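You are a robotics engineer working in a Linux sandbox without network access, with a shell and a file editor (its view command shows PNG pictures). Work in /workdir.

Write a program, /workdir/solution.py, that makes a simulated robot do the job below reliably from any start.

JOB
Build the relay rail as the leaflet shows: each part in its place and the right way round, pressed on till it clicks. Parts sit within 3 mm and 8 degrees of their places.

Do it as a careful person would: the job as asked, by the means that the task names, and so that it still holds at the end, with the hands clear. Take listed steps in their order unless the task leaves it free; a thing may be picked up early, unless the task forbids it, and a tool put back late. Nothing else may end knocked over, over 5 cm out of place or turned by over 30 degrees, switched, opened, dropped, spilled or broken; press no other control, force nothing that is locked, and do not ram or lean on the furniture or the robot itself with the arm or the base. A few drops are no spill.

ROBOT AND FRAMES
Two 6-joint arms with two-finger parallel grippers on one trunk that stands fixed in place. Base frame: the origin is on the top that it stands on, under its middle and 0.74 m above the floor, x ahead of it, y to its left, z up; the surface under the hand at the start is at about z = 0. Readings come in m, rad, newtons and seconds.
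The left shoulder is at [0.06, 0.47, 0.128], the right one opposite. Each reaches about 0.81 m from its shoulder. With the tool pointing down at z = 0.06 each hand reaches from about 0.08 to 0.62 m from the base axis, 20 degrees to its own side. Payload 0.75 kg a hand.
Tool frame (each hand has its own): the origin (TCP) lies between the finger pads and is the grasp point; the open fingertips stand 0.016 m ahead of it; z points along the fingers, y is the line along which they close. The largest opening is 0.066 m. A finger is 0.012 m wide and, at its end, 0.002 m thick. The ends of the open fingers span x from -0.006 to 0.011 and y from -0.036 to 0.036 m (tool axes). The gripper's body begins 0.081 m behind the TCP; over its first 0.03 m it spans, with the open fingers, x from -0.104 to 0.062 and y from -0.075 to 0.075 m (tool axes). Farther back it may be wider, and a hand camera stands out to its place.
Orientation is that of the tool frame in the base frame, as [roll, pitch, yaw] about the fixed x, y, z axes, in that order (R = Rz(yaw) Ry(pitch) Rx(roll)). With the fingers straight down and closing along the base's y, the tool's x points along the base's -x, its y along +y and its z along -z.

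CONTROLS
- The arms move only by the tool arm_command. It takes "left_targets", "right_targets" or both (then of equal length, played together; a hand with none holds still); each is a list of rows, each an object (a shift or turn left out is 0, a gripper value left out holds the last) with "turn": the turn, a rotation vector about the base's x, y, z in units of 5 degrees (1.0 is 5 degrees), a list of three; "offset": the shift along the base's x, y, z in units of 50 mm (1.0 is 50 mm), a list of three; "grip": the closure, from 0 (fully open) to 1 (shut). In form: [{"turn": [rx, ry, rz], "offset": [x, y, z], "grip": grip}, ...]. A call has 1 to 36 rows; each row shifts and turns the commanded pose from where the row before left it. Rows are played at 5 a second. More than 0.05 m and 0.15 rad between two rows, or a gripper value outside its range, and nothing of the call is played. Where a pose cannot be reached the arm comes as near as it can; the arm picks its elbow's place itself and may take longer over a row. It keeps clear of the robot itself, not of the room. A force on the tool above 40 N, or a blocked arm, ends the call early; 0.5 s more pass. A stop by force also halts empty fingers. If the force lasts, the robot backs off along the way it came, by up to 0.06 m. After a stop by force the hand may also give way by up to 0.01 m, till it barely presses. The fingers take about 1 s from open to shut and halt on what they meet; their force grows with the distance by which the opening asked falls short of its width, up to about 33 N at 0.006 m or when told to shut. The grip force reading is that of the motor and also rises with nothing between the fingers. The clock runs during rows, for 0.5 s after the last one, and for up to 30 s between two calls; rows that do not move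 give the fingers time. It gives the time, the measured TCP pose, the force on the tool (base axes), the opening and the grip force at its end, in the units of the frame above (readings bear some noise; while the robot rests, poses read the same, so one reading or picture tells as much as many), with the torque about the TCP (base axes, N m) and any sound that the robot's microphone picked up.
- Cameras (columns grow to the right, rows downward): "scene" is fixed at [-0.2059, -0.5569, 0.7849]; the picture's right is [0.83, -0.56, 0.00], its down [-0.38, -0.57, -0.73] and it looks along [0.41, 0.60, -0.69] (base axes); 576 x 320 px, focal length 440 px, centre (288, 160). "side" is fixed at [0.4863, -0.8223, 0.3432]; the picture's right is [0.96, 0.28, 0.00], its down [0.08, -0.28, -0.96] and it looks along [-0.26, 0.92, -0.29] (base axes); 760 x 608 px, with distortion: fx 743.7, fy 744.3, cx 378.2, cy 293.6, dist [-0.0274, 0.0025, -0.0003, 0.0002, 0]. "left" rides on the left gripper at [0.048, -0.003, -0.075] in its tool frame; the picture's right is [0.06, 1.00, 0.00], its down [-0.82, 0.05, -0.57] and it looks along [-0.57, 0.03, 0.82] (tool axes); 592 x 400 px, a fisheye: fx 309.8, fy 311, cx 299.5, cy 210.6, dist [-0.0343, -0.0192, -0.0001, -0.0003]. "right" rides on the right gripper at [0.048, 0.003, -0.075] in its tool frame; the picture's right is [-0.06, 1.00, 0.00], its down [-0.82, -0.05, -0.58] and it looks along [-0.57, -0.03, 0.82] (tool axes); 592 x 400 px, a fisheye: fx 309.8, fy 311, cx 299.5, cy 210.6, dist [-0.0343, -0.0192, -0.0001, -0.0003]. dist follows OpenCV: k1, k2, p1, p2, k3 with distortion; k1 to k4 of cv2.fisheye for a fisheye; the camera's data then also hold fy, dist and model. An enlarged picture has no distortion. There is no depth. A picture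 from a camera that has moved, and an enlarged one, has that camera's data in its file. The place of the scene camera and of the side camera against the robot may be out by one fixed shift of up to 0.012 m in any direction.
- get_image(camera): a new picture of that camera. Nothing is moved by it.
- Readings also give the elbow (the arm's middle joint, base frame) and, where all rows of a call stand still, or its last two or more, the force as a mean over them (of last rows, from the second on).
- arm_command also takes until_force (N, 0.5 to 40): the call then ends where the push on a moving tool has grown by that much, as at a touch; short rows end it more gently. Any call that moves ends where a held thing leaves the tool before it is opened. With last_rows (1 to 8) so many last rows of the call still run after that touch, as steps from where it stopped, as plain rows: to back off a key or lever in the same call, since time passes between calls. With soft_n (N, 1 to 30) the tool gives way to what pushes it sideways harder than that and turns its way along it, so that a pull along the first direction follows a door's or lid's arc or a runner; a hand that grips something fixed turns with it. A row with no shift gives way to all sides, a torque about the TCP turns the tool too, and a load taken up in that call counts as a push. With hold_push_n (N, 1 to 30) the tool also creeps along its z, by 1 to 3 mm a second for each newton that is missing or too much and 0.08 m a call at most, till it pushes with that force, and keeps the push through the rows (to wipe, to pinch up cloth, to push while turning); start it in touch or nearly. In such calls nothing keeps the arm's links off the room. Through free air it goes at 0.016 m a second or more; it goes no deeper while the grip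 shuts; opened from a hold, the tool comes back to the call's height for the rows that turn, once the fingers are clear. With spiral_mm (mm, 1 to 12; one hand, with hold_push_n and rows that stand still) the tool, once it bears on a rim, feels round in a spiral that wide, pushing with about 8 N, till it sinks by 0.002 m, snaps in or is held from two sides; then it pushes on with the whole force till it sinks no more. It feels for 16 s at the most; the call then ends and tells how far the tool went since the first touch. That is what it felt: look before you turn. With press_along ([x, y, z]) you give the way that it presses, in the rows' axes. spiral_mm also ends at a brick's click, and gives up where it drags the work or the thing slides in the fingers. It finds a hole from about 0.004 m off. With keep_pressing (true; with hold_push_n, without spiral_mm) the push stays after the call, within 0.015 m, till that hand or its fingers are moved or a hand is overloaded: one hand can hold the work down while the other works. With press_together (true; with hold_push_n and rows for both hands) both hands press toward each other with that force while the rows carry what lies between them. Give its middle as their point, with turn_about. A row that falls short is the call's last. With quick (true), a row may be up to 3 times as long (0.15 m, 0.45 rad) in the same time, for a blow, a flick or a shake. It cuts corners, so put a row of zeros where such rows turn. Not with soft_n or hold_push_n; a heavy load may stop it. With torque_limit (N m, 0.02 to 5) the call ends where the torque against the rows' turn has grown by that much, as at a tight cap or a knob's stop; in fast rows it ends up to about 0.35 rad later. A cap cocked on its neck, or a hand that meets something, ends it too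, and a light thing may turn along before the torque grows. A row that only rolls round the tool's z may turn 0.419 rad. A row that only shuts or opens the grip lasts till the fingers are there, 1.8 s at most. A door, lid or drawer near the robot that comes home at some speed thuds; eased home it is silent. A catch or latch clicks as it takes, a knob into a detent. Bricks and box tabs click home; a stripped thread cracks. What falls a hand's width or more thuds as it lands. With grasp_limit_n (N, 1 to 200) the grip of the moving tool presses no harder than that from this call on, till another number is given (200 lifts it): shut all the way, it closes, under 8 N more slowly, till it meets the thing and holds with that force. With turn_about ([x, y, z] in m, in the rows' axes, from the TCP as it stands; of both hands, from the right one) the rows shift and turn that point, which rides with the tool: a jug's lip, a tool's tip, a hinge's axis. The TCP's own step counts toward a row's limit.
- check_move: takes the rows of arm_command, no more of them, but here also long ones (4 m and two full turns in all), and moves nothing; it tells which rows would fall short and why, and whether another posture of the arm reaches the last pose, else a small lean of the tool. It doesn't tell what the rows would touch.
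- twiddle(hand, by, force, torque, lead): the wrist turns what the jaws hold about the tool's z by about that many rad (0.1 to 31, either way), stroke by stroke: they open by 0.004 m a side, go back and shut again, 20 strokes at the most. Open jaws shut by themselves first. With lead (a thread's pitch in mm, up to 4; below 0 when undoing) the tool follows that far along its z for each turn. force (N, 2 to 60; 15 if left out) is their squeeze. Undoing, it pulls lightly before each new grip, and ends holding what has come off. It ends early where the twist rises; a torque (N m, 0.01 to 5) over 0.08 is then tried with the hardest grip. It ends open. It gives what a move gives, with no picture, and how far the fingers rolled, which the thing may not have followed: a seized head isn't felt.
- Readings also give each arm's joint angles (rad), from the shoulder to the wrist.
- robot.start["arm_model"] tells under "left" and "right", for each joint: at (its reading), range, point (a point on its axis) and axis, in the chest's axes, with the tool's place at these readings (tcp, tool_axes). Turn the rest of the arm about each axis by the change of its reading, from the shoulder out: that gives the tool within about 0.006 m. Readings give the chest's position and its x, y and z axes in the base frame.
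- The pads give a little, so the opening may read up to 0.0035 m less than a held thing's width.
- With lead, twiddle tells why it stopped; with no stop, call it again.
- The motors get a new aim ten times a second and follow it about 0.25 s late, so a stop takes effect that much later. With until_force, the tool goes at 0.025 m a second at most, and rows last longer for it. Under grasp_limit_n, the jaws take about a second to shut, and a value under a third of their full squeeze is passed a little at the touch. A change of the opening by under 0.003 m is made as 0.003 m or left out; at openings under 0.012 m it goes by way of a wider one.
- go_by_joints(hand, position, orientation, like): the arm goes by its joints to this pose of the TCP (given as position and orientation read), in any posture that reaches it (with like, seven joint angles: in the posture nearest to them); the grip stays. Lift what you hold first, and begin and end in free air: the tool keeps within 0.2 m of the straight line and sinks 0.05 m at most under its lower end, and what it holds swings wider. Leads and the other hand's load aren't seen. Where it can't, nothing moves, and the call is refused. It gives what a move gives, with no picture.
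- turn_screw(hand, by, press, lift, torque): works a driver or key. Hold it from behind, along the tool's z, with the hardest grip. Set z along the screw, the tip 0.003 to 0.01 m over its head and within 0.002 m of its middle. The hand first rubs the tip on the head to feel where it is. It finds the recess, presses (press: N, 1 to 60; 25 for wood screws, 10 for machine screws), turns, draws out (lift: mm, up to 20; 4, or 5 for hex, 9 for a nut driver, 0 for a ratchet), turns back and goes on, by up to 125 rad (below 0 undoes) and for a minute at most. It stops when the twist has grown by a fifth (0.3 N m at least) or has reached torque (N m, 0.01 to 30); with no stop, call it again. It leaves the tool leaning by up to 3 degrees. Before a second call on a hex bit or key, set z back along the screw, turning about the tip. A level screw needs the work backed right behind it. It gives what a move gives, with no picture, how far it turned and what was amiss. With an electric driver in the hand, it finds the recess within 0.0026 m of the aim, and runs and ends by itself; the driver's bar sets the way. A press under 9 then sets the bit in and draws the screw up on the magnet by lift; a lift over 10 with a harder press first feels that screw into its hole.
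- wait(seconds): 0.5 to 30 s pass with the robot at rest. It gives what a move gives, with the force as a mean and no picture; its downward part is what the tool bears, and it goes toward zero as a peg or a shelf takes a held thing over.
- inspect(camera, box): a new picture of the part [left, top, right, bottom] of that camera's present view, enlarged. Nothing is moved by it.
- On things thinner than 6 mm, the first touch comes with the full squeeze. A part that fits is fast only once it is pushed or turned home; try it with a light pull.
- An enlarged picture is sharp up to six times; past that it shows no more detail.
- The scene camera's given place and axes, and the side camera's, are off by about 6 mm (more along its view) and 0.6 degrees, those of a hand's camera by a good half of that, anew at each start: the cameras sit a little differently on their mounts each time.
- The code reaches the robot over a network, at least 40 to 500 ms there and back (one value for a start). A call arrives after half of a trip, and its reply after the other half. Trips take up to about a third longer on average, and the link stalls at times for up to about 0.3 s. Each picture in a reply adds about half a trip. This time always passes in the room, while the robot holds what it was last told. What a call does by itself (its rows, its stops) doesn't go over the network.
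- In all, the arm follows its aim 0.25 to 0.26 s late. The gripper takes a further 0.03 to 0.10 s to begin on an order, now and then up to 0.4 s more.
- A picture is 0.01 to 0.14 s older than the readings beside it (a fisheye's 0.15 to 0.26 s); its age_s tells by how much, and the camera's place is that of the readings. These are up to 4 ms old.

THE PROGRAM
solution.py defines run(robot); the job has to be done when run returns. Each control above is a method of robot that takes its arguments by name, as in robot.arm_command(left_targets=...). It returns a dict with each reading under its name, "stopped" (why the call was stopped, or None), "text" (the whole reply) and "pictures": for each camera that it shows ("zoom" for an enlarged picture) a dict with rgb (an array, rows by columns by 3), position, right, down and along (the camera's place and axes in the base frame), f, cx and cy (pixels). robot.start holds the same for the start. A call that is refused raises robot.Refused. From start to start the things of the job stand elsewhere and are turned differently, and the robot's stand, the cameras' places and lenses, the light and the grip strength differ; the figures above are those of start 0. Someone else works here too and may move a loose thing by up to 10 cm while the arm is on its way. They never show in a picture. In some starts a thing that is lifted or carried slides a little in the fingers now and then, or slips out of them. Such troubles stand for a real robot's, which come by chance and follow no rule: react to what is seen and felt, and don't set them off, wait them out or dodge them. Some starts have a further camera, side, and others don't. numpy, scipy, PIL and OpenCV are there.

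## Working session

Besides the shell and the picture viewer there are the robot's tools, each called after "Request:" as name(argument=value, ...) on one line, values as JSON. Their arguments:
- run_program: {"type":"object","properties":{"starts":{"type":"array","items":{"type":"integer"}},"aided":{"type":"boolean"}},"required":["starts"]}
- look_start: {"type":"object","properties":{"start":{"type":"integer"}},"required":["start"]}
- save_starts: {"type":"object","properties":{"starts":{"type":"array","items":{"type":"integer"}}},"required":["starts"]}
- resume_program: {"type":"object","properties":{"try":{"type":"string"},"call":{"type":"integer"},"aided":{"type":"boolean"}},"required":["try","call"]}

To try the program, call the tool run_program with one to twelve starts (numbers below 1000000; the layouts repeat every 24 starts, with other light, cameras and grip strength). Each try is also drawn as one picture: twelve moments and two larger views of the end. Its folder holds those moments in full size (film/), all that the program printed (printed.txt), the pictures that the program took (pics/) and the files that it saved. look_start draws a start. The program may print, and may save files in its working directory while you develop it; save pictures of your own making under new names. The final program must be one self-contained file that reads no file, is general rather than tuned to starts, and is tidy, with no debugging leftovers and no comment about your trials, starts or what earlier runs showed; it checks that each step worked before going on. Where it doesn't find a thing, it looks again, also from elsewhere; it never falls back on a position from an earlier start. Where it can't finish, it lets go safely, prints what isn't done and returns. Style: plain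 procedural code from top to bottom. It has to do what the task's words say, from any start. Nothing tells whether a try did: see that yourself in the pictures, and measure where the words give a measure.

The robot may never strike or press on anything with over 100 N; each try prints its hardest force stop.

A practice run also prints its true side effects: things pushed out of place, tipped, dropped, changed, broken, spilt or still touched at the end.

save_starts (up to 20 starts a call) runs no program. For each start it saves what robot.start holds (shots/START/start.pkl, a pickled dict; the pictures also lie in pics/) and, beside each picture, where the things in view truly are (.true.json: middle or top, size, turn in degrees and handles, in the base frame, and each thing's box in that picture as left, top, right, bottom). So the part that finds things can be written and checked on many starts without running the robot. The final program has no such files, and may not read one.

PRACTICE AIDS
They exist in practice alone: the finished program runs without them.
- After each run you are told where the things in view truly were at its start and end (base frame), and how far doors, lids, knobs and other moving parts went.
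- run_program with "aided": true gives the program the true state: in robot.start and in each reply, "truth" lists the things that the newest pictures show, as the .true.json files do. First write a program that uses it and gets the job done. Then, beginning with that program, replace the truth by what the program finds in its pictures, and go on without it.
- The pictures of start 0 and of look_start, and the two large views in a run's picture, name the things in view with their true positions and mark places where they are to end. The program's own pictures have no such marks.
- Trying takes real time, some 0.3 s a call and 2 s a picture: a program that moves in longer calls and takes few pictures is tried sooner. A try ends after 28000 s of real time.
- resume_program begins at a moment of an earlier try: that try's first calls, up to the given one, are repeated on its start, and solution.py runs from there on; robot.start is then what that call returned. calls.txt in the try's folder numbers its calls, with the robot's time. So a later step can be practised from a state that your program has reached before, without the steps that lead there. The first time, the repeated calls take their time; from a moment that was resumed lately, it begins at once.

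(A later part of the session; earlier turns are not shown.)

```bash
cd /workdir && cat src/f_motion.py src/g_look.py
```

```text
# ---------------------------------------------------------------- moving

PLAY, PLAY_BY_SAG = np.array([2.7, 1.6, 4.6, 1.8, 2.8, 2.5]) / 1000, np.array([0, 0.61, 0.24, 0.13, 0, 0])
STIFFNESS = np.array([90, 310, 330, 75, 95, 13]) * 1000
DROOP = np.array([0, 25, 18.2, 91, 44, 0]) / 1e6


def sag(joints):
    """How far the joints give under the arm's own weight."""
    elbow, wrist, tool, axes = links(joints)
    tip = tool[..., :3, 3]
    levers = [tip, wrist + (elbow + tip) / 2, wrist + tip / 2 - 1.5 * elbow] + [(tip - wrist) / 2] * 3
    return -cross(axes, np.stack(levers, -2))[..., 2] * DROOP


def listen(cell, arm, reply):
    """Counts the parts that are heard to click in or come off."""
    heard = reply.get("heard", "")
    cell["clicks"] += heard.count("snap") - heard.count("pop")
    if "pop" in heard:
        cell["suspect"] = carry(tool_of(arm), PINCH)
    return reply


def command(cell, arm, rows):
    """Plays rows and notes the readings and sounds. Returns whether all of them were played; a stop upsets both arms' aims."""
    reply = listen(cell, arm, cell["robot"].arm_command(**{arm["name"] + "_targets": rows}))
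    played = not (reply["stopped"] or "out of reach" in reply["text"])
    for each in cell["arms"]:
        take_readings(each, reply)
        if each["part"] and each["opening"] < 2.5:
            lose(each["part"], tool_of(each)[:3, 3])
            each["part"] = None
        if not played:
            each.update(aim=links(each["joints"] - sag(each["joints"]))[2], goal=each["joints"], in_step=False)
    return played


def allowed(cell, arm, rows, path):
    """Asks the controller about rows that come near the robot itself, and remembers the postures that it refuses."""
    if body_gaps(arm, path).min() > 45:
        return True
    short = re.search(r"fall short: row ([\d, ]+)", cell["robot"].check_move(**{arm["name"] + "_targets": rows})["text"])
    if short:
        numbers = short[1].split(",")
        arm["refused"] += [path[min(int(number), len(path)) - 1] for number in (numbers[0], numbers[-1])]
        log("REFUSED", arm["name"], arm["refused"][-2:], body_gaps(dict(arm, refused=[]), np.array(arm["refused"][-2:])))  # DEV
    return not short or body_gaps(arm, path[-1]) > body_gaps(arm, path[0]) + 10 and int(numbers[-1]) < 3


def closure(opening):
    return float(np.clip(1 - opening / 66, 0, 1))


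def grip(cell, arm, opening):
    command(cell, arm, [{"grip": closure(opening)}])


def drive(cell, arm, path, opening=None, rest=1, force=0.0):
    """Follows a joint path, aiming beyond it by the joints' friction and sag, and by what bears down with force (N)."""
    path = np.vstack([arm["goal"], path])
    ways, sags = np.clip(np.diff(path, axis=0) / 0.0004, -1, 1), sag(path)
    joints, load = path[-1] + arm["offsets"], np.array([0, 0, -force])
    torques = jacobian(joints).T @ np.r_[load, cross(links(joints)[2][:3, :3] @ PINCH, load)]
    aims = path + np.vstack([ways[:1], ways]) * (PLAY + PLAY_BY_SAG * np.abs(sags)) - sags + arm["trim"] + torques / STIFFNESS
    for some in np.array_split(np.arange(len(path)), len(path) // 31 + 1):
        aim, rows = arm["aim"], []
        for pose in links(aims[some])[2]:
            step = difference(pose, aim)
            step = np.round(step / max(1, np.linalg.norm(step[:3]) / 49.5, np.linalg.norm(step[3:]) / 0.148), 6)
            rows.append({"offset": (step[:3] / 50).tolist(), "turn": (step[3:] / (5 * DEG)).tolist()})
            aim = nudged(aim, step)
        if opening is not None:
            rows[0]["grip"] = closure(opening)
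        if not allowed(cell, arm, rows, path[some]):
            return False
        arm.update(aim=aim, goal=path[some[-1]])
        if not command(cell, arm, rows + [{"offset": [0, 0, 0]}] * rest):
            return False
    return True


def get_in_step(cell, arm):
    """Rises a little by the joints, after which the commanded pose is known again."""
    aim = shift(0, 0, 15) @ links(arm["joints"])[2]
    angles = [np.arctan2(aim[2, 1], aim[2, 2]), -np.arcsin(aim[2, 0]), np.arctan2(aim[1, 0], aim[0, 0])]
    try:
        reply = cell["robot"].go_by_joints(hand=arm["name"], position=((aim[:3, 3] + arm["origin"]) / 1000).tolist(),
                                           orientation=np.array(angles).tolist(),
                                           like=np.insert(arm["joints"] * SIGNS[arm["name"]], 2, 0).tolist())
        take_readings(arm, listen(cell, arm, reply))
        arm.update(aim=aim, goal=arm["joints"], trim=np.zeros(6), in_step=not reply["stopped"])
    except cell["robot"].Refused:
        log("go_by_joints refused", __import__("sys").exc_info()[1])  # DEV
        arm["goal"] = arm["joints"]


def paced(arm, path, pace):
    """Thins a dense joint path to rows of at most pace mm that ease in and out."""
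    steps = np.diff(tool_at(arm, path), axis=0)
    efforts = [np.linalg.norm(steps[:, :3, 3], axis=1) / pace, np.linalg.norm(steps[:, :3, :3], axis=(1, 2)) / 0.175,
               np.abs(np.diff(path, axis=0)).max(1) / 0.2]
    effort = np.r_[0, np.cumsum(np.max(efforts, 0) + 1e-9)]
    order = np.arange(int(effort[-1] + 2.6) if effort[-1] > 0.5 else 1)
    shares = np.minimum(1, 0.3 + 0.4 * np.minimum(order, order[::-1]))
    marks = np.cumsum(shares) / shares.sum() * effort[-1]
    return np.column_stack([np.interp(marks, effort, column) for column in path.T])


def straight(arm, start, end):
    """The joints along a straight move of the tool."""
    step = difference(end, start)
    return joints_for(arm, np.array([nudged(start, step * share) for share in np.linspace(0, 1, 9)]))


def glide(cell, arm, tool, pace=12, **options):
    return drive(cell, arm, paced(arm, straight(arm, tool_at(arm, arm["goal"]), tool), pace), **options)


def steer(cell, arm, tool, offsets, tolerance, tries=4):
    """Goes to a pose by way of these offsets from it, mending the aim till the readings show the fingertips there.

    Returns False where the hand is held up on its way.
    """
    stages = [shift(*offset) @ tool for offset in offsets] + [tool] * tries
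    for number, stage in enumerate(stages):
        arm["goal"] = arm["joints"]
        if not glide(cell, arm, stage, 10):
            return False
        miss = carry(tool_of(arm), PINCH) - carry(stage, PINCH)
        log("steer", number, miss.round(1))  # DEV
        if np.linalg.norm(miss) > (4 if number else 7):
            return False
        arm["trim"] = arm["trim"] + 0.8 / (1 + 0.6 * number) * (arm["goal"] - arm["joints"])
        if stage is tool and np.linalg.norm(miss / tolerance) < 1 + 0.12 * (number - len(offsets)):
            break
    return True


def rise(cell, arm, height):
    arm["goal"] = arm["joints"]
    return glide(cell, arm, shift(0, 0, height) @ tool_of(arm), rest=2)


def swing(arm, start, end, lift, bow):
    """A joint path on which the wrist goes straight, but for an arch upward and a bow of its place and its joints."""
    shares = np.linspace(0, 1, 41)[:, None]
    progress = np.interp(shares, [0, 0.12, 0.88, 1], [0, 0.02, 0.98, 1]) if lift else shares
    path = start + (end - start) * progress + arm["offsets"]
    wrists = links(path[[0, -1]])[1]
    wrists = wrists[0] + (wrists[1] - wrists[0]) * progress + np.sin(np.pi * progress) * bow[:3]
    wrists[:, 2:] += lift * np.sin(np.pi / 2 * np.minimum(1, 5 * np.minimum(shares, 1 - shares)))
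    return np.hstack([shoulder_joints(wrists), path[:, 3:] + np.sin(np.pi * progress) * bow[3:]]) - arm["offsets"]


def route(cell, arm, start, end):
    """The lowest free path between two postures, for the arm and what it holds; after the plain ones, chance ones are tried."""
    obstacles, best, best_gap = room_for(cell, arm), None, -np.inf
    outward = (links((start + end) / 2)[1] - links(np.array([start, end]))[1].mean(0)) * [1, 1, 0]
    plain = [(lift, np.r_[bow, 0, 0, 0]) for lift in (0, 25, 55, 100) for bow in ([0, 0, 0], outward, [90, 0, 0], [-70, 0, 0])]
    chance = zip(cell["dice"].uniform(20, 130, 70), cell["dice"].normal(size=(70, 6)) * [80, 80, 30, 0.3, 0.25, 0.7])
    for lift, bow in plain + list(chance):
        path = swing(arm, start, end, lift, bow)
        if (path < np.minimum(LOWEST, start) - 0.04).any() or (path > np.maximum(HIGHEST, start) + 0.04).any():
            continue
        tools = tool_at(arm, path)
        gap = np.minimum(hand_gaps(obstacles, tools, arm["opening"]), arm_gaps(obstacles, arm, path))
        if arm["part"]:
            gap = np.minimum(gap, gaps(obstacles, spread(tools @ arm["hold"], arm["part"]["shape"]["edge"][::5])))
        spare = (gap - np.minimum(12, np.minimum(gap[0] + np.arange(41), gap[-1] + np.arange(41)[::-1]))).min()
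        if spare > best_gap + 1:
            best, best_gap = path, spare
        if best_gap > -2:
            break
    return best if best_gap > -9 else None


def travel(cell, arm, joints, **options):
    """Goes to a posture through free air, and rises and tries again where the arm is stopped."""
    part = arm["part"]
    for _ in range(3):
        if not arm["in_step"]:
            get_in_step(cell, arm)
        arm["trim"] = arm["trim"] * np.exp(-2 * np.abs(joints - arm["goal"]).max())
        path = route(cell, arm, arm["goal"], joints)
        if path is None or arm["part"] is not part or body_gaps(arm, joints) < -10:
            log("no route", arm["name"], arm["goal"], joints)  # DEV
            return False
        if drive(cell, arm, paced(arm, path, 38), **options):
            return arm["part"] is part
    return False


# ---------------------------------------------------------------- looking

SIGHT = unit(np.array([-0.26, 0, 1.0]))
UNSEEN = block(box(2000, 2000, (0, 58)))  # stands in for the parts till they are found


def picture_pose(picture):
    left, _, right = np.linalg.svd(np.array([picture["right"], picture["down"], picture["along"]]).T)
    pose = shift(*(np.array(picture["position"]) * 1000))
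    pose[:3, :3] = left @ right
    return pose


def snap(cell, arm, target, radius):
    """An enlarged picture from the arm's camera, of what lies within radius of the target."""
    tool = tool_at(arm, arm["joints"])
    pose, lens = tool @ arm["mount"], arm["lens"]
    local = carry(inverse(pose), target)
    middle = unit(local[:2]) * np.arctan2(np.linalg.norm(local[:2]), local[2]) * lens["f"] + [lens["cx"], lens["cy"]]
    half = np.clip(np.arctan2(radius, np.linalg.norm(local)) * lens["f"], 50, 170)
    middle = np.clip(middle, half, np.array(lens["rgb"].shape[1::-1]) - half)
    frame = [int(value) for value in np.r_[middle - half, middle + half]]
    picture = listen(cell, arm, cell["robot"].inspect(camera=arm["name"], box=frame))["pictures"]["zoom"]
    view = {"rgb": picture["rgb"], "pose": pose, "focal": picture["f"], "centre": np.array([picture["cx"], picture["cy"]]) - 0.5,
            "joints": arm["joints"], "slack": 0.6, "leeway": 1.0}
    blocked = np.zeros(view["rgb"].shape[:2], np.uint8)
    for hull in finger_hulls(arm["opening"]):
        grown = (hull[:, None] + box(*[arm["blur"]] * 3)).reshape(-1, 3)
        corners = np.clip(pixels_of(view, carry(tool, grown)), -2e4, 2e4).astype(np.int32)
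        cv2.fillConvexPoly(blocked, cv2.convexHull(corners), 1)
    view["blocked"] = blocked
    view["table"] = table_colour(arm, view)
    return view


def close_up(view):
    """A view made ready for fitting a part that is known to be there, so that its colours count for less."""
    return dict(toned(view), leeway=2.2)


def table_colour(arm, view):
    """The colour that the table top has in a picture, which takes out the camera's cast and exposure."""
    height, width = view["blocked"].shape
    pixels = np.array(list(itertools.product(range(6, width, 14), range(6, height, 14))))
    rays, eye = rays_of(view, pixels), view["pose"][:3, 3]
    x, y, _ = (eye - rays * eye[2] / np.minimum(rays[:, 2:], -0.01)).T
    colours = view["rgb"][pixels[:, 1], pixels[:, 0]] + 1.0
    free = view["blocked"][pixels[:, 1], pixels[:, 0]] == 0
    if len(arm["casts"]) < 8:
        bare = free & (y > -200) & (y < 100) & ((np.abs(x) > 160) | (np.abs(y) > 70))
        greenest = colours[bare if bare.sum() > 60 else free]
        greenest = np.median(greenest[np.argsort(greenest[:, 0] / greenest[:, 1])[:len(greenest) * 4 // 5]], 0)
        arm["casts"].append(greenest / greenest[1])
    cast = np.median(arm["casts"], 0)
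    redness, blueness = np.log(colours / colours[:, 1:2] / cast).T[::2]
    table = free & (np.abs(redness) < 0.035) & (np.abs(blueness) < 0.09) & (colours[:, 1] > 45)
    plate = free & (np.abs(redness - 0.1) < 0.06) & (np.abs(x) < 150) & (np.abs(np.abs(y) - 38) < 20) & (colours[:, 1] > 45)
    levels = np.r_[colours[table, 1], colours[plate, 1] / 1.33, [140] * 5]
    return cast * np.percentile(levels, 55)


def viewpoints(cell, arm, target, distance, leans=(0, 0.3, 0.6)):
    """Free postures in which the arm's camera looks at the target, with the way that it looks in each."""
    leanings = [turn(lean * np.cos(way), lean * np.sin(way), 0) for lean in leans for way in np.arange(8 if lean else 1) * np.pi / 4]
    upright = turn(0, np.pi + np.arcsin(-SIGHT[0]), 0)
    tools = (np.array(leanings)[:, None] @ np.array([turn(0, 0, k * np.pi / 6) @ upright for k in range(12)])).reshape(-1, 4, 4)
    ways = tools[:, :3, :3] @ SIGHT
    tools[:, :3, 3] = target - distance * ways - tools[:, :3, :3] @ arm["mount"][:3, 3]
    joints = joints_for(arm, tools)
    keep = np.flatnonzero(within_reach(joints))
    if len(keep):
        obstacles = room_for(cell, arm)
        free = hand_gaps(obstacles, tools[keep], 66, 14 + arm["blur"] * 4) > 13 + arm["blur"] * 4
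        keep = keep[free & (arm_gaps(obstacles, arm, joints[keep]) > 8)]
    return joints[keep], ways[keep]


def park(cell, arm):
    side = np.sign(arm["origin"][1])
    joints = np.array([-0.15 * side, -0.35, 1.9, 0, 1.55, 0])
    if np.abs(arm["goal"] - joints).max() < 0.05 or travel(cell, arm, joints, rest=0):
        return True
    return rise(cell, arm, 50) and travel(cell, arm, joints, rest=0)


def look_round(cell, arm, point, distance, radii, count, facing=None):
    """Views of a point from several sides, one for each radius; one side is to show what faces the given way."""
    park(cell, partner(cell, arm))
    (joints, ways), views, alike = viewpoints(cell, arm, point, distance, (0, 0.35, 0.7)), [], 0.0
    if not len(joints):
        return views
    costs, screens = 0.1 * strain(joints) + 0.3 * cell["dice"].random(len(joints)), screens_near(cell, point)
    if count == 1:
        costs += 2 * np.linalg.norm(ways[:, :2], axis=1)
    elif screens is not None and (others := outside_by(screens, point[None])[0] > 12).any():
        costs += [3 * hidden(screens[others], point + box(24, 24, 6), point - distance * way).mean() for way in ways]
    for _ in range(count + 2):
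        showing = 0 if facing is None or views else np.minimum(-ways @ facing, 0.55)
        best = (costs + 0.5 * np.abs(joints - arm["goal"]).max(1) + 6 * alike - 4 * showing).argmin()
        costs[best] += 9
        if len(views) < count * len(radii) and travel(cell, arm, joints[best], opening=66, rest=2):
            alike = np.maximum(alike, ways @ ways[best] - 0.72)
            views += [snap(cell, arm, point, radius) for radius in radii]
    return views


def nearer_arm(cell, point):
    return cell["arms"][int(point[0] > 0)]


def look_at(cell, point, *options):
    """Looks round a point with the nearer arm, or else with the other."""
    arm = nearer_arm(cell, point)
    return look_round(cell, arm, point, *options) or look_round(cell, partner(cell, arm), point, *options)


def plate_template():
    """The plate from above as tones, 2 mm a pixel."""
    image = np.zeros((140, 320, 3), np.float32)
    image[10:130, 9:311], image[53:87, 21:299], image[11:18, 30:290] = (0.15, 0, 0.2), (0.2, -0.05, 0.35), (0.45, -1, 0.05)
    for x in range(35, 286, 25):
        image[68:73, x - 7:x + 8] = 0.15, 0, -0.6
    return cv2.GaussianBlur(cv2.resize(image, None, fx=0.5, fy=0.5, interpolation=cv2.INTER_AREA), (0, 0), 1.2)


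def search_plate(view, turns):
    """Where the plate roughly is in a view whose own place is in doubt."""
    x, y = np.meshgrid(np.arange(-150, 150) * 2.0 + 1, np.arange(-105, 105) * 2.0 + 1)
    grid, template, found = np.stack([x, y, x * 0 + PLATE_TOP], -1), plate_template(), []
    for angle in turns:
        pixels = pixels_of(view, carry(turn(0, 0, angle), grid))
        image = np.maximum(tones_of(sample(view, pixels, 2)) * in_sight(view, pixels)[..., None], [-9, -9, -0.5]).astype(np.float32)
        _, score, _, (column, row) = cv2.minMaxLoc(cv2.matchTemplate(image, template, cv2.TM_CCORR))
        found.append((score, turn(0, 0, angle) @ shift(2 * column - 140, 2 * row - 140, 0)))
    return max(found, key=lambda item: item[0])[1]


def sight_plate(view, doubt):
    """The plate's pose in a view, with its score and weight."""
    guess = search_plate(view, np.arange(-24, 25, 3) * DEG * min(1, doubt / 40)) if doubt > 8 else np.eye(4)
    best = fit_pose(PLATE, fit_pose(PLATE, guess, [view], min(doubt, 9))[0], [view], 3)
    for slip in (0, -25, 25, -12, 12, -50, 50) * 2:
        if best[1] < 0.64:
            again = fit_pose(PLATE, fit_pose(PLATE, best[0] @ shift(slip, 0, 0), [view], 9)[0], [view], 3)
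            best = max(best, again, key=lambda item: item[1])
    return best


def set_errors(arm, errors):
    arm["shoulder"] = shift(*errors[:3]) @ arm["nominal"][0]
    arm["offsets"], arm["mount"] = errors[3:9], nudged(arm["nominal"][1], errors[9:])


def solve_errors(arm):
    """Finds the shoulder's place, the joints' offsets and the camera's mount from the sightings of the plate."""
    spreads = np.r_[50, 50, 0.5, [0.06] * 6, [3] * 3, [0.005] * 3]

    def misses(scaled):
        set_errors(arm, scaled * spreads)
        cameras = tool_at(arm, np.array([item[0] for item in arm["sightings"]])) @ arm["mount"]
        each = np.array([weight @ difference(camera, seen) for camera, (_, seen, weight) in zip(cameras, arm["sightings"])])
        return np.r_[(each / (1 + dot(each, each)[:, None] / 30) ** 0.25).ravel(), scaled]

    result = least_squares(misses, arm["errors"], method="lm")
    arm["errors"] = result.x
    return np.linalg.norm(misses(result.x)[:-15].reshape(-1, 6), axis=1)


def add_sighting(arm, view, doubt):
    pose, score, certainty = sight_plate(dict(toned(view), slack=0.001), doubt)
    log("sighting", score, dd(pose, np.eye(4)))  # DEV
    if score < 0.5:
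        return False
    lever = np.eye(6)
    lever[:3, 3:] = np.cross(np.eye(3), view["pose"][:3, 3] - carry(pose, PLATE["middle"])).T
    lever = np.kron(np.eye(2), pose[:3, :3].T) @ lever
    spread_of = lever @ inverse(certainty) @ lever.T * 4 + np.diag([0.15 ** 2] * 3 + [0.0006 ** 2] * 3)
    arm["sightings"].append((view["joints"], inverse(pose) @ view["pose"], np.linalg.cholesky(inverse(spread_of)).T))
    return True


def calibrate(cell, arm):
    """Looks at the plate in postures as unlike as can be, to learn where the hand truly is at given readings."""
    side, tried, sightings = -np.sign(arm["origin"][1]), [], arm["sightings"]
    for number in range(30):
        target = np.array([side * (30, 100, 60, -50, 110)[number % 5], 0, PLATE_TOP])
        distance = 290 if len(sightings) < 2 else (230, 270, 195)[number % 3]
        leans = (0.05, 0.25) if len(sightings) < 2 else (0.2, 0.45) if len(sightings) < 5 else (0.2, 0.5, 0.8)
        joints, ways = viewpoints(cell, arm, target, distance, leans)
        if len(joints):
            novelty = np.min([np.linalg.norm((joints - other) * [2, 2, 2, 1, 2, 0.6], axis=1) for other in tried] or [0], 0)
            worth = novelty * min(1, len(sightings) / 4) - 0.06 * strain(joints) - 9 * ways[:, 2] * (not tried)
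            tried.append(joints[worth.argmax()])
            doubt = [60, 25, 15, 10, 10, 6][min(5, len(sightings))]
            if travel(cell, arm, tried[-1], rest=2) and add_sighting(arm, snap(cell, arm, target, distance * 0.55), doubt):
                solve_errors(arm)
                cell["fixtures"] = fixtures_round(cell["arms"]) + [UNSEEN]
                arm["blur"] = max(2.0, 8.0 - len(sightings))
        if len(sightings) == 14:
            break
    while len(sightings) > 5 and (misses := solve_errors(arm)).max() > 4.2:
        del sightings[misses.argmax()]
    log("calibrated", len(tried), solve_errors(arm), arm["shoulder"][:3, 3], arm["offsets"] / DEG)  # DEV
    return len(sightings) >= 7


def make_arm(robot, name):
    """An arm as its readings give it, in a frame where the plate is taken to lie squarely ahead of the robot."""
    start = robot.start
    origin = (np.array(start["arm_model"][name]["point"][1]) + np.round(start["chest position"], 3)) * 1000
    arm = {"name": name, "origin": origin, "lens": start["pictures"][name], "errors": np.zeros(15), "sightings": [], "casts": [],
           "refused": [], "trim": np.zeros(6), "part": None, "hold": None, "blur": 7.0}
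    take_readings(arm, start)
    mount = inverse(shift(*origin) @ links(arm["joints"])[2]) @ picture_pose(arm["lens"])
    arm["nominal"] = (turn(0, 0, np.pi / 2) @ shift(*(origin - [270, 0, 0])), mount)
    set_errors(arm, np.zeros(15))
    arm.update(aim=links(arm["joints"])[2], goal=arm["joints"], in_step=False)
    return arm


def make_cell(robot):
    arms = [make_arm(robot, name) for name in ("left", "right")]
    return {"robot": robot, "arms": arms, "parts": parts_list(), "fixtures": fixtures_round(arms) + [UNSEEN], "clicks": 0,
            "suspect": np.zeros(3), "mistakes": [], "dice": np.random.default_rng(0)}
```

```bash
cd /workdir && cat src/h_find.py
```

```text
# ---------------------------------------------------------------- finding the parts

CHIP, SPINS = 20, 36


def templates_of(shape):
    """The shape's looks from all round, CHIP pixels in radius: for each way of looking, its edges and its colours."""
    if "templates" not in shape:
        rng, radius, count = np.random.default_rng(0), np.linalg.norm(shape["size"]) / 2, 230
        rotations, edges, patches = [], [], []
        for k in range(count):
            camera = turn(0, 0, 2.399963 * k) @ turn(0, np.arccos(1 - (2 * k + 1) / count), 0) @ shift(0, 0, -250)
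            view = {"pose": shift(*shape["middle"]) @ camera, "focal": 250 * CHIP / radius, "centre": np.array([40, 40]),
                    "blocked": np.zeros((80, 80))}
            lines, (pixels, tints, areas) = outline(shape, np.eye(4), view), patches_of(shape, np.eye(4), view)
            weights = np.cumsum(lines["weight"] * np.where(lines["before"] == lines["behind"], 0.4, 1))
            chosen = np.searchsorted(weights, (np.arange(52) + 0.5) / 52 * weights[-1])
            edges.append(np.hstack([lines["pixels"] - 40, lines["direction"]])[chosen])
            areas = areas * np.where(tints > COLOUR["blur"], 1, 0.001)
            chosen = np.searchsorted(np.cumsum(areas), (np.arange(30) + rng.random(30)) / 30.01 * areas.sum())
            patches.append(np.column_stack([pixels - 40, tints])[chosen])
            rotations.append(camera[:3, :3].T)
        spun, edges, patches = spins(2, np.arange(SPINS) * 2 * np.pi / SPINS)[:, None], np.array(edges), np.array(patches)
        flat = np.swapaxes(spun[..., :2, :2], -1, -2)
        ways = edges[..., 2:] @ flat
        layers = np.concatenate([np.round(np.arctan2(ways[..., 1], ways[..., 0]) / np.pi * 8) % 8,
                                 np.broadcast_to(8 + patches[..., 2], (SPINS, count, 30))], -1)
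        spots = np.round(np.concatenate([edges[..., :2], patches[..., :2]], 1) @ flat) + CHIP + 1
        shape["templates"] = ((spun @ np.array(rotations)).reshape(-1, 3, 3).astype(np.float32),
                              np.stack([layers, spots[..., 1], spots[..., 0]]).reshape(3, SPINS * count, -1).astype(np.uint8))
    return shape["templates"]


def chip_layers(view, point, radius, reach, colours):
    """The view as if aimed at the point, at the templates' scale: eight layers of edges and one for each colour."""
    ahead = unit(point - view["pose"][:3, 3])
    right = unit(cross(view["pose"][:3, 1], ahead))
    axes = np.column_stack([right, cross(ahead, right), ahead])
    steps = np.arange(-2 * (CHIP + 1 + reach), 2 * (CHIP + 1 + reach) + 1) / 2 * radius / CHIP
    pixels = pixels_of(view, point + steps[:, None, None] * axes[:, 1] + steps[:, None] * axes[:, 0])
    level = int(np.clip(np.log2(np.linalg.norm(pixels[60, 60] - pixels[60, 61])) + 0.5, 0, 4))
    tones, seen = tones_of(sample(view, pixels, level)), in_sight(view, pixels)
    across, down = (cv2.Sobel(tones, -1, *order) for order in ((1, 0), (0, 1)))
    xx, yy, xy = dot(across, across), dot(down, down), dot(across, down)
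    strength = (xx + yy) / (xx + yy + 0.35 ** 2) * np.sqrt((xx + yy) / (cv2.dilate(xx + yy, np.ones((3, 3))) + 1e-6))
    angle = np.arctan2(2 * xy, xx - yy)
    layers = [cv2.dilate(strength * np.maximum(np.cos(angle - k * np.pi / 4), 0) ** 2, np.ones((4, 4))) for k in range(8)]
    layers += [likeness(colour, tones) for colour in colours]
    stack = np.zeros((8 + len(COLOURS), len(steps) // 2 + 1, len(steps) // 2 + 1), np.uint8)
    stack[[*range(8), *(8 + colour for colour in colours)]] = [cv2.pyrDown(np.where(seen, layer * 255, 90).astype(np.uint8)) for layer in layers]
    return stack, axes


def guesses(shape, view, point, leaning, reach):
    """The few poses near the point whose templates suit the view best; they lie on a face unless leaning is allowed."""
    radius = np.linalg.norm(shape["size"]) / 2
    layers, axes = chip_layers(view, point, radius, reach, set(shape["tint"]))
    rotations, features = templates_of(shape)
    rotations = axes @ rotations
    flat = np.abs(rotations[:, 2]).max(1) > np.cos(11 * DEG)
    keep = np.flatnonzero(flat | leaning)
    windows = np.lib.stride_tricks.sliding_window_view(layers, (2 * reach + 1,) * 2, (1, 2))
    scores = np.vstack([windows[tuple(features[:, some])].sum(1, np.uint16) for some in np.array_split(keep, len(keep) // 200 + 1)])
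    best, poses = scores.max((1, 2)).astype(float), []
    for number in range(8 if leaning else 4):
        k = (best * (flat[keep] | (number > 3))).argmax()
        row, column = np.unravel_index(scores[k].argmax(), scores.shape[1:])
        pose = shift(*(point + axes[:, :2] @ [column - reach, row - reach] * radius / CHIP))
        pose[:3, :3] = cv2.Rodrigues(rotation_vector(rotations[keep[k]]))[0]
        poses.append(pose @ shift(*-shape["middle"]))
        for twin in (rotations[keep[k]], rotations[keep[k]] * [-1, -1, 1]):
            best[(rotations[keep] * twin).sum((1, 2)) > 1 + 2 * np.cos(25 * DEG)] = 0
    return poses


SEEDS = {"beige": (110, ["end stop"]), "green": (250, ["earth terminal"]), "blue": (250, ["neutral terminal", "blue socket"]),
         "grey": (350, ["line terminal", "grey socket"]), "white": (200, ["power supply", "white relay"]),
         "black": (50, ["fuse terminal", "black socket", "clear relay", "white relay"]), "red": (50, ["bridge", "red lamp"]),
         "yellow": (60, ["fuse carrier", "yellow lamp"]), "jade": (50, ["green lamp"]), "orange": (150, ["orange relay"]),
         "copper": (90, ["clear relay"])}
SURVEY = [(x, y) for x, column in ((360, (200, 40, -120)), (230, (-170, 10, 200)), (80, (140, 0, -160)), (-80, (-160, 0, 140)),
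                                   (-250, (210, 20, -170)), (-400, (-110, 50, 210)), (-530, (170, 0))) for y in column]
GOOD_ENOUGH = 0.35


def cover(mask, view, hulls, grow=1.5):
    """Paints convex hulls, grown a little, into a mask of half the view's size."""
    for corners in hulls:
        points = np.vstack([corners + (corners[k] - corners) * share for k in (0, -1) for share in (0, 0.3, 0.6)])
        points = (points[:, None] + box(2, 2, 2) * grow).reshape(-1, 3)
        points = points[(points - view["pose"][:3, 3]) @ view["pose"][:3, 2] > 3]
        if len(points) > 2:
            cv2.fillConvexPoly(mask, cv2.convexHull(np.clip(pixels_of(view, points) / 2, -1e4, 1e4).astype(np.int32)), 1)
    return mask


def hulls_of(parts):
    return [carry(part["pose"], corners) for part in parts for corners in part["shape"]["hulls"]]


def seeds_in(cell, view):
    """The blots of part colours that nothing known accounts for, as colour, place, area and view."""
    tones = tones_of(toned(view)["levels"][1])
    size, eye = tones.shape[:2], view["pose"][:3, 3]
    rays = rays_of(view, np.stack(np.meshgrid(np.arange(size[1]), np.arange(size[0])), -1) * 2)
    x, y, _ = np.moveaxis(eye - rays * eye[2] / np.minimum(rays[..., 2:], -0.01), 2, 0)
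    usable = (x > -592) & (x < 420) & (np.abs(y - 50) < 370) & ((np.abs(x) > 215) | (y < 202)) & (view["blocked"][::2, ::2] == 0)
    known = hulls_of(lying(cell)) + [item["corners"] for item in cell["fixtures"][2:] if np.ptp(item["corners"], axis=0).max() < 850]
    usable &= cover(np.zeros(size, np.uint8), view, known) == 0
    plate, holder, stripe = (cover(np.zeros(size, np.uint8), view, hulls) > 0
                             for hulls in (PLATE["hulls"], HOLDER["hulls"], [box(260, (-59, -52), (8, 8))]))
    usual = {"beige": plate | holder, "grey": plate, "white": plate | (tones[..., 2] < 0.15), "yellow": stripe, "copper": holder}
    supports = [body(part["shape"], part["pose"]) for part in mounted(cell)] + cell["fixtures"][:2]
    seeds = []
    for colour, (least, _) in SEEDS.items():
        mask = (likeness(COLOUR[colour], tones) > 0.45) & usable & ~usual.get(colour, np.False_)
        mask = cv2.morphologyEx(mask.astype(np.uint8), cv2.MORPH_OPEN, np.ones((3, 3)))
        _, _, stats, middles = cv2.connectedComponentsWithStats(cv2.morphologyEx(mask, cv2.MORPH_CLOSE, np.ones((5, 5))))
        for count, middle in zip(stats[1:, 4], middles[1:]):
            ray = rays_of(view, middle * 2)
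            area = count * (2 * eye[2] / ray[2] / view["focal"]) ** 2 / np.linalg.norm(ray)
            if area > least:
                points = eye + ray * (np.arange(120, 7, -4)[:, None] - eye[2]) / ray[2]
                seeds.append((colour, points[np.argmax(gaps(supports, points[:, None]) < 10)], area, view))
    return seeds


def screens_near(cell, point, but=None, more=()):
    """The solids that may hide something at the point."""
    items = cell["fixtures"] + list(more) + bodies(cell, but)
    items += [body(arm["part"]["shape"], tool_of(arm) @ arm["hold"]) for arm in cell["arms"] if arm["part"] and arm["part"] is not but]
    items += [block(carry(tool_of(arm), corners)) for arm in cell["arms"] for corners in HOUSINGS + finger_hulls(arm["opening"])
              if np.linalg.norm(tool_of(arm)[:3, 3] - point) < 75]
    near = [item for item in items if (np.maximum(item["low"] - point, point - item["high"]) < 60).all()]
    return stack_planes([planes for item in near for planes in item["solids"][:2]]) if near else None


def views_of(views, point, radius, count=3):
    """The views that show most of what lies round the point, cut down to it."""
    ring = point + drum(radius * 0.7, -5, 5)
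    shares = [in_sight(view, pixels_of(view, ring)).mean() - np.linalg.norm(point - view["pose"][:3, 3]) / 4000 for view in views]
    return [toned(views[k], point, radius + 25) for k in np.argsort(shares)[::-1][:count] if shares[k] > 0.4]


def colour_score(shape, pose, views, screens):
    """How well the colours in the views suit the shape, and how much of it they show, both from 0 to 1."""
    total, weight = 1.0, 2.0
    for view in views:
        pixels, tints, areas = patches_of(shape, pose, view, screens)
        if len(tints):
            areas = areas * (tints > COLOUR["blur"])
            total += likeness(tints, tones_of(sample(view, pixels[None], 1))[0], view["leeway"]) @ areas
            weight += areas.sum()
    return total / weight, min(1, 9 * weight / (shape["tint"] > COLOUR["blur"]).sum())


def judge(shape, pose, views, doubt, screens, prior=None):
    """Fits a pose and scores it by its edges and its colours."""
    pose, score, _ = fit_pose(shape, pose, views, doubt, prior, screens)
    return score * np.prod(colour_score(shape, pose, views, screens)) ** 0.5 / shape["crispness"], pose


def footing(cell, shape, pose, steps=np.zeros((1, 3))):
    """The gap under a shape, shifted by each of the steps; an upright plug may be sunk in the holder or in a mounted part."""
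    slotted = cell["fixtures"][1:2] + [body(part["shape"], part["pose"]) for part in mounted(cell)]
    points = carry(pose, shape["face"][::2]) + steps[:, None]
    sunk = (shape["face"][::2, 2] < shape["plug"] - 0.1) & (pose[2, 2] > 0.9)
    return np.minimum(gaps(slotted, points[:, ~sunk]), gaps(cell["fixtures"][:1], points))


def rested(cell, shape, pose, eye):
    """The pose moved along the line of sight till the shape about rests on what lies under it."""
    middle = carry(pose, shape["middle"])
    steps = (eye - middle) / (eye - middle)[2] * np.arange(-40, 50, 1.0)[:, None]
    return shift(*steps[np.argmax(footing(cell, shape, pose, steps) > -1)]) @ pose


def levelled(shape, pose):
    """The pose tipped about the shape's middle onto the nearest face."""
    upward = pose[:3, np.abs(pose[2, :3]).argmax()]
    axis = cross(upward * np.sign(upward[2]), UP)
    middle = shift(*shape["middle"])
    return nudged(pose @ middle, np.r_[0, 0, 0, unit(axis) * np.arcsin(np.linalg.norm(axis))]) @ inverse(middle)


def grounded(cell, shape, screens, score, pose):
    """Marks a fit down where the shape would float, be sunk, or lean, above all with nothing to lean on."""
    if apart(levelled(shape, pose), pose)[1] > 2 * DEG:
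        score *= 0.94 if screens is not None and outside_by(screens, carry(pose, shape["face"][::2])).min() < 3 else 0.75
    return score * np.interp(footing(cell, shape, pose)[0], [-9, -3, 3, 10], [0.3, 1, 1, 0.75]), pose


def laid(cell, shape, pose, views, doubt, screens):
    """The better of two fits, a free one and one that lies on a face."""
    free = judge(shape, pose, views, doubt, screens, (pose, belief(UP, 6, 50, 90, 40)))
    flat = rested(cell, shape, levelled(shape, free[1]), views[0]["pose"][:3, 3])
    fits = [free, judge(shape, flat, views, 4, screens, (flat, belief(UP, 1.5, 50, 90, 0.2)))]
    return highest(grounded(cell, shape, screens, *fit) for fit in fits)


def highest(fits):
    return max(fits, key=lambda fit: fit[0])


def look_alikes(shape):
    """The turns under which a shape's outline stays the same."""
    return [turn(0, 0, angle * DEG) for angle in range(0, 360, 90 if shape["size"][0] == shape["size"][1] else 180)]


def right_way(shape, pose, views, screens):
    """The pose turned so that the shape's sign lies on the dark patch, where the views show that clearly."""
    if shape["sign"] is None:
        return pose
    x, y, z = shape["sign"]
    points = np.array(list(itertools.product(np.linspace(*span(x), 5), np.linspace(*y, 4), [z])))
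    poses = np.array([pose @ extra for extra in look_alikes(shape)])
    spots, darkness = spread(poses, points), np.zeros(len(poses))
    for view in views:
        pixels, eye = pixels_of(view, spots), view["pose"][:3, 3]
        seen = in_sight(view, pixels) & (unit(eye - spots) @ pose[:3, 2] > 0.25)
        if screens is not None:
            seen &= ~hidden(screens, spots.reshape(-1, 3), eye).reshape(seen.shape)
        if seen.sum(1).min() > 5:
            darkness -= (tones_of(sample(view, pixels, 1))[..., 2] * seen).sum(1) / seen.sum(1)
    log("way", darkness - darkness[0])  # DEV
    return poses[darkness.argmax()] if darkness.max() - darkness[0] > 0.12 else pose


def best_pose(cell, shape, point, views, leaning, screens, reach=8):
    """The best pose for a shape near a point, with its score."""
    first, doubt = views[0], np.linalg.norm(shape["size"]) / 14
    starts = [rested(cell, shape, pose, first["pose"][:3, 3]) for pose in guesses(shape, first, point, leaning, reach)]
    found = sorted((judge(shape, pose, [first], doubt, screens, (pose, belief(UP, 3, 50, 90, 20))) for pose in starts), key=lambda fit: -fit[0])
    turns = look_alikes(shape) if shape["sign"] else [np.eye(4)]
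    found = [laid(cell, shape, pose @ extra, views, 5, screens) for score, pose in found[:4] for extra in turns
             if score > max(0.2, found[0][0] * 0.75)]
    return highest(found) if found else (0.0, None)


def standing(cell, score, pose, name):
    """A fit's score, less for each time that a close look has found no such part there."""
    middle = carry(pose, SHAPES[name]["middle"])
    return score * 0.75 ** sum(name == other and np.linalg.norm(middle - point) < 20 for other, point in cell["mistakes"])


def find_parts(cell, views):
    """Looks for the missing parts in the views. Returns the places of the blots that remain unexplained."""
    for leaning, needed in ((False, 0.52), (True, GOOD_ENOUGH), (None, None)):
        missing = {part["name"] for part in cell["parts"] if part["pose"] is None}
        seeds, found = [], []
        for seed in sorted((seed for view in views for seed in seeds_in(cell, view)) if missing else [], key=lambda seed: -seed[2]):
            fresh = all(seed[0] != other[0] or np.linalg.norm(seed[1] - other[1]) > 6 + other[2] ** 0.5 / 4 for other in seeds)
            if fresh and missing & set(SEEDS[seed[0]][1]):
                seeds.append(seed)
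        if needed is None or not seeds:
            return [seed[1] for seed in seeds]
        for colour, point, area, view in seeds:
            if any(score > 0.6 and gaps([body(SHAPES[name], pose)], point[None], enough=5) < 4 for score, pose, name in found):
                continue
            screens = screens_near(cell, point)
            for name in sorted(missing & set(SEEDS[colour][1])):
                shape, minor = SHAPES[name], colour in ("black", "copper") and "relay" in name
                radius = np.linalg.norm(shape["size"]) / 2
                near = views_of([view], point, radius) + views_of([other for other in views if other is not view], point, radius, 2)
                if near and (area < 2200 if minor else area > np.prod(np.sort(shape["size"])[:2]) / 3):
                    score, pose = best_pose(cell, shape, point, near, leaning, screens, 14 if minor else 9)
                    if score and sum(in_sight(one, pixels_of(one, carry(pose, shape["face"]))).mean() for one in near) > 0.7:
                        found.append((score, pose, name))
        for score, pose, name in sorted(found, key=lambda fit: -standing(cell, *fit)):
            part = next((part for part in cell["parts"] if part["name"] == name and part["pose"] is None), None)
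            if part and score > needed:
                core = (part["shape"]["hulls"][0] + part["shape"]["hulls"][0].mean(0)) / 2
                if gaps(cell["fixtures"] + bodies(cell), carry(pose, core)) > -1:
                    part.update(pose=pose, sure=score > 0.5)
                    part["score"] = score  # DEV
                    log("found", name, score, middle_of(part), pose[2, :3])  # DEV
        cell["found"] = cell.get("found", []) + found  # DEV


def take_in(cell, views, but=None):
    """Looks for the missing parts, and for those that seem to be gone from their spots; these keep them unless they turn up."""
    doubted = []
    for part in lying(cell, but):
        near = [] if part["done"] else views_of(views, middle_of(part), radius_of(part))
        if near:
            suited, shown = colour_score(part["shape"], part["pose"], near, screens_near(cell, middle_of(part), part))
            if suited < 0.3 and shown > 0.6:
                log("gone", part["name"], suited, shown)  # DEV
                doubted.append((part, part["pose"]))
                part["pose"] = None
    blots = find_parts(cell, views)
    for part, pose in doubted:
        if part["pose"] is None:
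            part.update(pose=pose, sure=False)
    return blots


def search(cell, wanted):
    """Looks for parts where they were last seen, then over the whole table and closely at what is in doubt there."""
    def found():
        return all(part["pose"] is not None for part in wanted)

    for part, (distance, radius) in itertools.product(wanted, ((290, 150), (200, 80))):
        part["sought"] = True
        if part["pose"] is None and part["last_seen"] is not None:
            take_in(cell, look_at(cell, part["last_seen"], distance, [radius], 3))
    for scatter in (0, 110):
        if not found():
            spots = np.array(SURVEY) + scatter * (cell["dice"].random(2) - 0.5)
            blots = take_in(cell, [view for spot in spots for view in look_at(cell, np.r_[spot, 10], 290, [145], 1)])
            for blot in sorted(blots[:10], key=lambda blot: blot[0]):
                if not found() and gaps(bodies(cell), blot[None] + UP) > 5:
                    take_in(cell, look_at(cell, blot, 200, [75], 2))
    return found()
```

```bash
cd /workdir && cat src/i_plan.py
```

```text
# ---------------------------------------------------------------- planning

HOVER, REGRASP = 35, 12.0
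RIDGES = [block(box(278, y, (PLATE_TOP, RAIL_TOP + 2))) for y in ((-17.5, -12.5), (12.5, 17.5))]  # shutting fingers catch on these


def grasps_of(shape):
    """Ways to take a shape: the tool's poses in its frame, the widths, and how ill each suits carrying and pressing."""
    if "grasps" not in shape:
        top, rows = shape["hulls"][0], []
        tips = [hull[hull[:, 2] == 0] for hull in shape["hulls"] if shape["plug"] and hull[:, 2].min() == 0]
        blocks = [(0, top), (1, top)]
        blocks += [(2, tip.mean(0) + box(max(np.ptp(tip[:, 0]), 6) + 4, np.ptp(tip[:, 1]) + 4, (0, top[:, 2].max()))) for tip in tips]
        for number, ((axis, corners), side, angle) in enumerate(itertools.product(blocks, (-1, 1), range(0, 360, 10))):
            middle, half, closing = corners.mean(0), np.ptp(corners, axis=0) / 2, np.eye(3)[axis]
            approach, tool = carry(turn(*closing * angle * DEG), np.roll(closing, 1)), np.eye(4)
            tool[:3, :3] = np.column_stack([cross(side * closing, approach), side * closing, approach])
            offsets = np.unique(np.array(list(itertools.product((-1, -0.45, 0, 0.45, 1), repeat=3))) * (half - 2) * (1 - closing), axis=0)
            pads = offsets[:, None] + carry(tool, PAD - PINCH)
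            loose = 1 - np.clip(((half - np.abs(pads) + 9 * closing).min(2) + 1) / 3.5, 0, 1).mean(1)
            keep = (loose < 0.7) & (offsets @ approach < 0.4 * half @ np.abs(approach))
            for pinch, lack in zip(middle + offsets[keep], loose[keep]):
                carrying = 16 * lack ** 2 + 0.03 * np.linalg.norm(pinch - shape["middle"]) + 6 * (axis == 2)
                pressing = 10 * lack ** 2 + (pinch[0] ** 2 + pinch[1] ** 2) / 6 + 0.04 * pinch[2] + 20 * (1 + approach[2])
                rows.append((shift(*pinch) @ tool @ shift(*-PINCH), 2 * half[axis], carrying, pressing, number))
        grasps = dict(zip(("tools", "widths", "carrying", "pressing", "turns"), map(np.array, zip(*rows))))
        aloft = shift(0, 0, 500)
        free = hand_gaps([body(shape, aloft)], aloft @ grasps["tools"], grasps["widths"] + 5, 3) > 2.2
        shape["grasps"] = {key: values[free] for key, values in grasps.items()}
    return shape["grasps"]


def crowding(obstacles, tools, widths, slack):
    """What it costs to have the hand, open and shut, so near to things; a touch from above does the least harm."""
    raised = shift(0, 0, 1.5) @ tools
    gap = np.minimum(hand_gaps(obstacles, raised, np.minimum(widths + slack, 66), 4), hand_gaps(obstacles, raised, widths - 1, 4))
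    return 1.2 * (4 - gap) ** 2 + 3 * (1 + tools[..., 2, 2]) + 25 * (gap < 0.3) + NEVER * (gap < -1.5)


def grasp_costs(cell, obstacles, pose, grasps, slack):
    """For each arm and grasp, what it costs to have the fingers round a part at this pose with some slack."""
    tools = pose @ grasps["tools"]
    costs, some = np.full((2, len(tools)), NEVER), np.flatnonzero(tools[:, 2, 2] < -0.4)
    for row, arm in zip(costs, cell["arms"] if len(some) else []):
        low, high = joints_for(arm, tools[some]), joints_for(arm, shift(0, 0, HOVER) @ tools[some])
        gap = np.minimum(arm_gaps(cell["fixtures"], arm, low), arm_gaps(cell["fixtures"], arm, high))
        row[some] = np.maximum(strain(low), strain(high)) + 2 * (12 - gap) + NEVER * (gap < 5)
    some = np.flatnonzero(costs.min(0) < NEVER)
    if len(some):
        costs[:, some] += crowding(obstacles + RIDGES, tools[some], grasps["widths"][some], slack)
    return costs.ravel()


def free_spots(obstacles, radius):
    """The roomiest place in each patch of the table, with a cost for lack of room and for distance from the plate."""
    corner, free, spots = np.array([-560, -290]), np.pad(np.ones((240, 498), np.uint8), ((9, 1), (1, 1))), []
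    for item in obstacles:
        cv2.fillConvexPoly(free, cv2.convexHull(((item["corners"][:, :2] - corner) / 2).astype(np.int32)), 0)
    room = 2 * cv2.distanceTransform(free, cv2.DIST_L2, 5)
    for row, column in itertools.product(range(0, 250, 50), range(0, 500, 50)):
        _, most, _, place = cv2.minMaxLoc(room[row:row + 50, column:column + 50])
        spot = corner + 2 * (np.array(place) + [column, row])
        if most > radius + 8 and all(np.linalg.norm(spot - other[:2]) > 35 for other in spots):
            spots.append(np.r_[spot, max(radius + 30 - most, 0) / 8 + np.linalg.norm(spot) / 300])
    return np.array(spots).reshape(-1, 3)


def rests_for(cell, part, obstacles, grasps):
    """Poses in which the part can be put down, with the rough cost of each grasp there."""
    shape, poses, costs = part["shape"], [], []
    faces = [turn(np.pi / 2, 0, 0), turn(-np.pi / 2, 0, 0), turn(np.pi, 0, 0)] if part["hosts"] else [np.eye(4)]
    for face in faces + [turn(0, np.pi / 2, 0), turn(0, -np.pi / 2, 0)]:
        size = np.abs(carry(face, shape["size"]))
        rest = shift(0, 0, size[2] / 2) @ face @ shift(*-shape["middle"])
        spots = free_spots(obstacles, np.linalg.norm(size[:2]) / 2)
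        here = np.array([shift(x, y, 0) @ turn(0, 0, yaw * DEG) @ rest for x, y, _ in spots for yaw in range(0, 360, 30)]).reshape(-1, 4, 4)
        bare = crowding([], rest @ grasps["tools"], grasps["widths"], 14) + 0.3 * size[2] / size[:2].min()
        some = np.flatnonzero(bare < NEVER)
        _, firsts, groups = np.unique(grasps["turns"][some], return_index=True, return_inverse=True)
        cost = np.full((len(here), 2, len(bare)), NEVER, np.float32)
        for number, arm in enumerate(cell["arms"]):
            strains = strain(joints_for(arm, here[:, None] @ grasps["tools"][some[firsts]]))
            cost[:, number, some] = strains[:, groups] + bare[some] + np.repeat(spots[:, 2:], 12, 0)
        poses.append(here)
        costs.append(cost.reshape(len(here), 2 * len(bare)))
    return np.vstack(poses), np.vstack(costs)


def seat_of(part):
    """Where a part belongs, given how its hosts sit."""
    steps = [difference(host["pose"], host["place"]) for host in part["hosts"] if host["done"]]
    if not steps:
        return part["place"]
    middle = np.mean([host["place"] for host in part["hosts"]], 0)
    return nudged(middle, np.mean(steps, 0)) @ inverse(middle) @ part["place"]


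def turns_of(shape):
    """The turns in which a shape may be mounted."""
    return [np.eye(4)] if shape["sign"] else look_alikes(shape)


def plan(cell, part, aside=False):
    """The first move of the cheapest chain that seats a part, or None; its rest is None where it goes to the seat.

    With aside, the chain has to begin with a move to the table. The more often a part has been tried, the more chance
    has a say in the choice.
    """
    grasps, obstacles = grasps_of(part["shape"]), cell["fixtures"] + bodies(cell, part)
    count, carrying = len(grasps["widths"]), np.tile(grasps["carrying"], 2).astype(np.float32)
    takes = np.array([grasp_costs(cell, obstacles, part["pose"], grasps, slack) + extra for slack, extra in ((14, 0), (7, 2.5))])
    takes += 3 * max(0, part["tries"] - 2) * cell["dice"].random((2, 72))[:, grasps["turns"] // 4].ravel()
    for closing in part["missed"]:
        takes += 10 * np.tile(np.abs(grasps["tools"][:, :3, 1] @ part["pose"][:3, :3].T @ closing) > 0.9, 2)
    built = cell["fixtures"] + [body(other["shape"], other["place"]) for other in cell["parts"][:part["number"]]]
    seats = [seat_of(part) @ extra for extra in turns_of(part["shape"])]
    ends = np.array([grasp_costs(cell, built if aside else obstacles, seat, grasps, 5) for seat in seats])
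    last = (ends.min(0) + carrying + np.tile(grasps["pressing"], 2)).astype(np.float32)
    direct = takes.min(0) + last + NEVER * aside - 2 * min(part["tries"], 6) * (takes.min(0) + last < NEVER)
    choice, chain, total = direct.argmin(), [], direct.min()
    if total > REGRASP + 6:
        rests, costs = rests_for(cell, part, obstacles, grasps)
        checked = np.zeros(len(rests), bool)
        for attempt in range(90 if len(rests) else 0):
            onward, values, toll = [last], [], np.where(checked, REGRASP - 1, REGRASP + (attempt / 25) ** 4).astype(np.float32)
            for _ in range(3):
                values.append((costs + onward[-1]).min(1) + toll)
                onward.append((costs + values[-1][:, None]).min(0) + carrying)
            totals = np.vstack([direct, takes.min(0) + onward[1:]])
            level, choice = np.unravel_index(totals.argmin(), totals.shape)
            chain, grasp, total = [], choice, totals.min()
            for k in reversed(range(level)):
                chain.append((costs[:, grasp] + values[k]).argmin())
                grasp = (costs[chain[-1]] + onward[k]).argmin()
            if checked[chain].all() or total >= NEVER:
                break
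            for rest in (rest for rest in chain if not checked[rest]):
                costs[rest] = np.maximum(costs[rest], grasp_costs(cell, obstacles, rests[rest], grasps, 14))
                checked[rest] = True
    if total >= NEVER / 2 or (chain and costs[chain[0], choice] >= NEVER):
        return None
    return {"arm": cell["arms"][choice // count], "grasp": grasps["tools"][choice % count], "width": grasps["widths"][choice % count],
            "slack": (14, 7)[takes[:, choice].argmin()], "rest": rests[chain[0]] if chain else None, "cost": total}


def held_grasp(arm):
    return {"tools": inverse(arm["hold"])[None], "widths": np.array([arm["opening"] + 1]), "turns": np.zeros(1)}


def held_cost(cell, arm, pose, slack):
    """What it costs to bring the held part to a pose and let go of it there."""
    return grasp_costs(cell, cell["fixtures"] + bodies(cell), pose, held_grasp(arm), slack)[int(arm is cell["arms"][1])]


def rest_for_held(cell, arm):
    """The best place to put down the part as it is held."""
    rests, costs = rests_for(cell, arm["part"], cell["fixtures"] + bodies(cell), held_grasp(arm))
    costs = costs[:, int(arm is cell["arms"][1])] + 2 * cell["dice"].random(len(costs))
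    total, best = min(((costs[k] + held_cost(cell, arm, rests[k], 14), k) for k in np.argsort(costs)[:60]), default=(NEVER, 0))
    return rests[best] if total < NEVER else None


def in_the_way(cell, part):
    """The loose parts that lie on a part's place, or could hardly be taken once it is mounted."""
    others, seated = [], body(part["shape"], part["place"])
    for other in lying(cell, part):
        points = carry(other["pose"], other["shape"]["edge"])
        gap = np.maximum(seated["low"] - points, points - seated["high"] - [8, 0, 0])[:, :2].max(1).min()
        if gap < 50 and not other["done"]:
            obstacles, grasps = cell["fixtures"] + bodies(cell, other), grasps_of(other["shape"])
            now, later = ((grasp_costs(cell, obstacles + more, other["pose"], grasps, 7) + np.tile(grasps["carrying"], 2)).min()
                          for more in ([], [seated]))
            patience = 12 if gap < 7 and points[:, 2].max() > seated["low"][2] else 6 * (later > now + 5 or later >= NEVER)
            if other["tries"] < patience:
                others.append(other)
    return sorted(others, key=lambda other: other["tries"])
```

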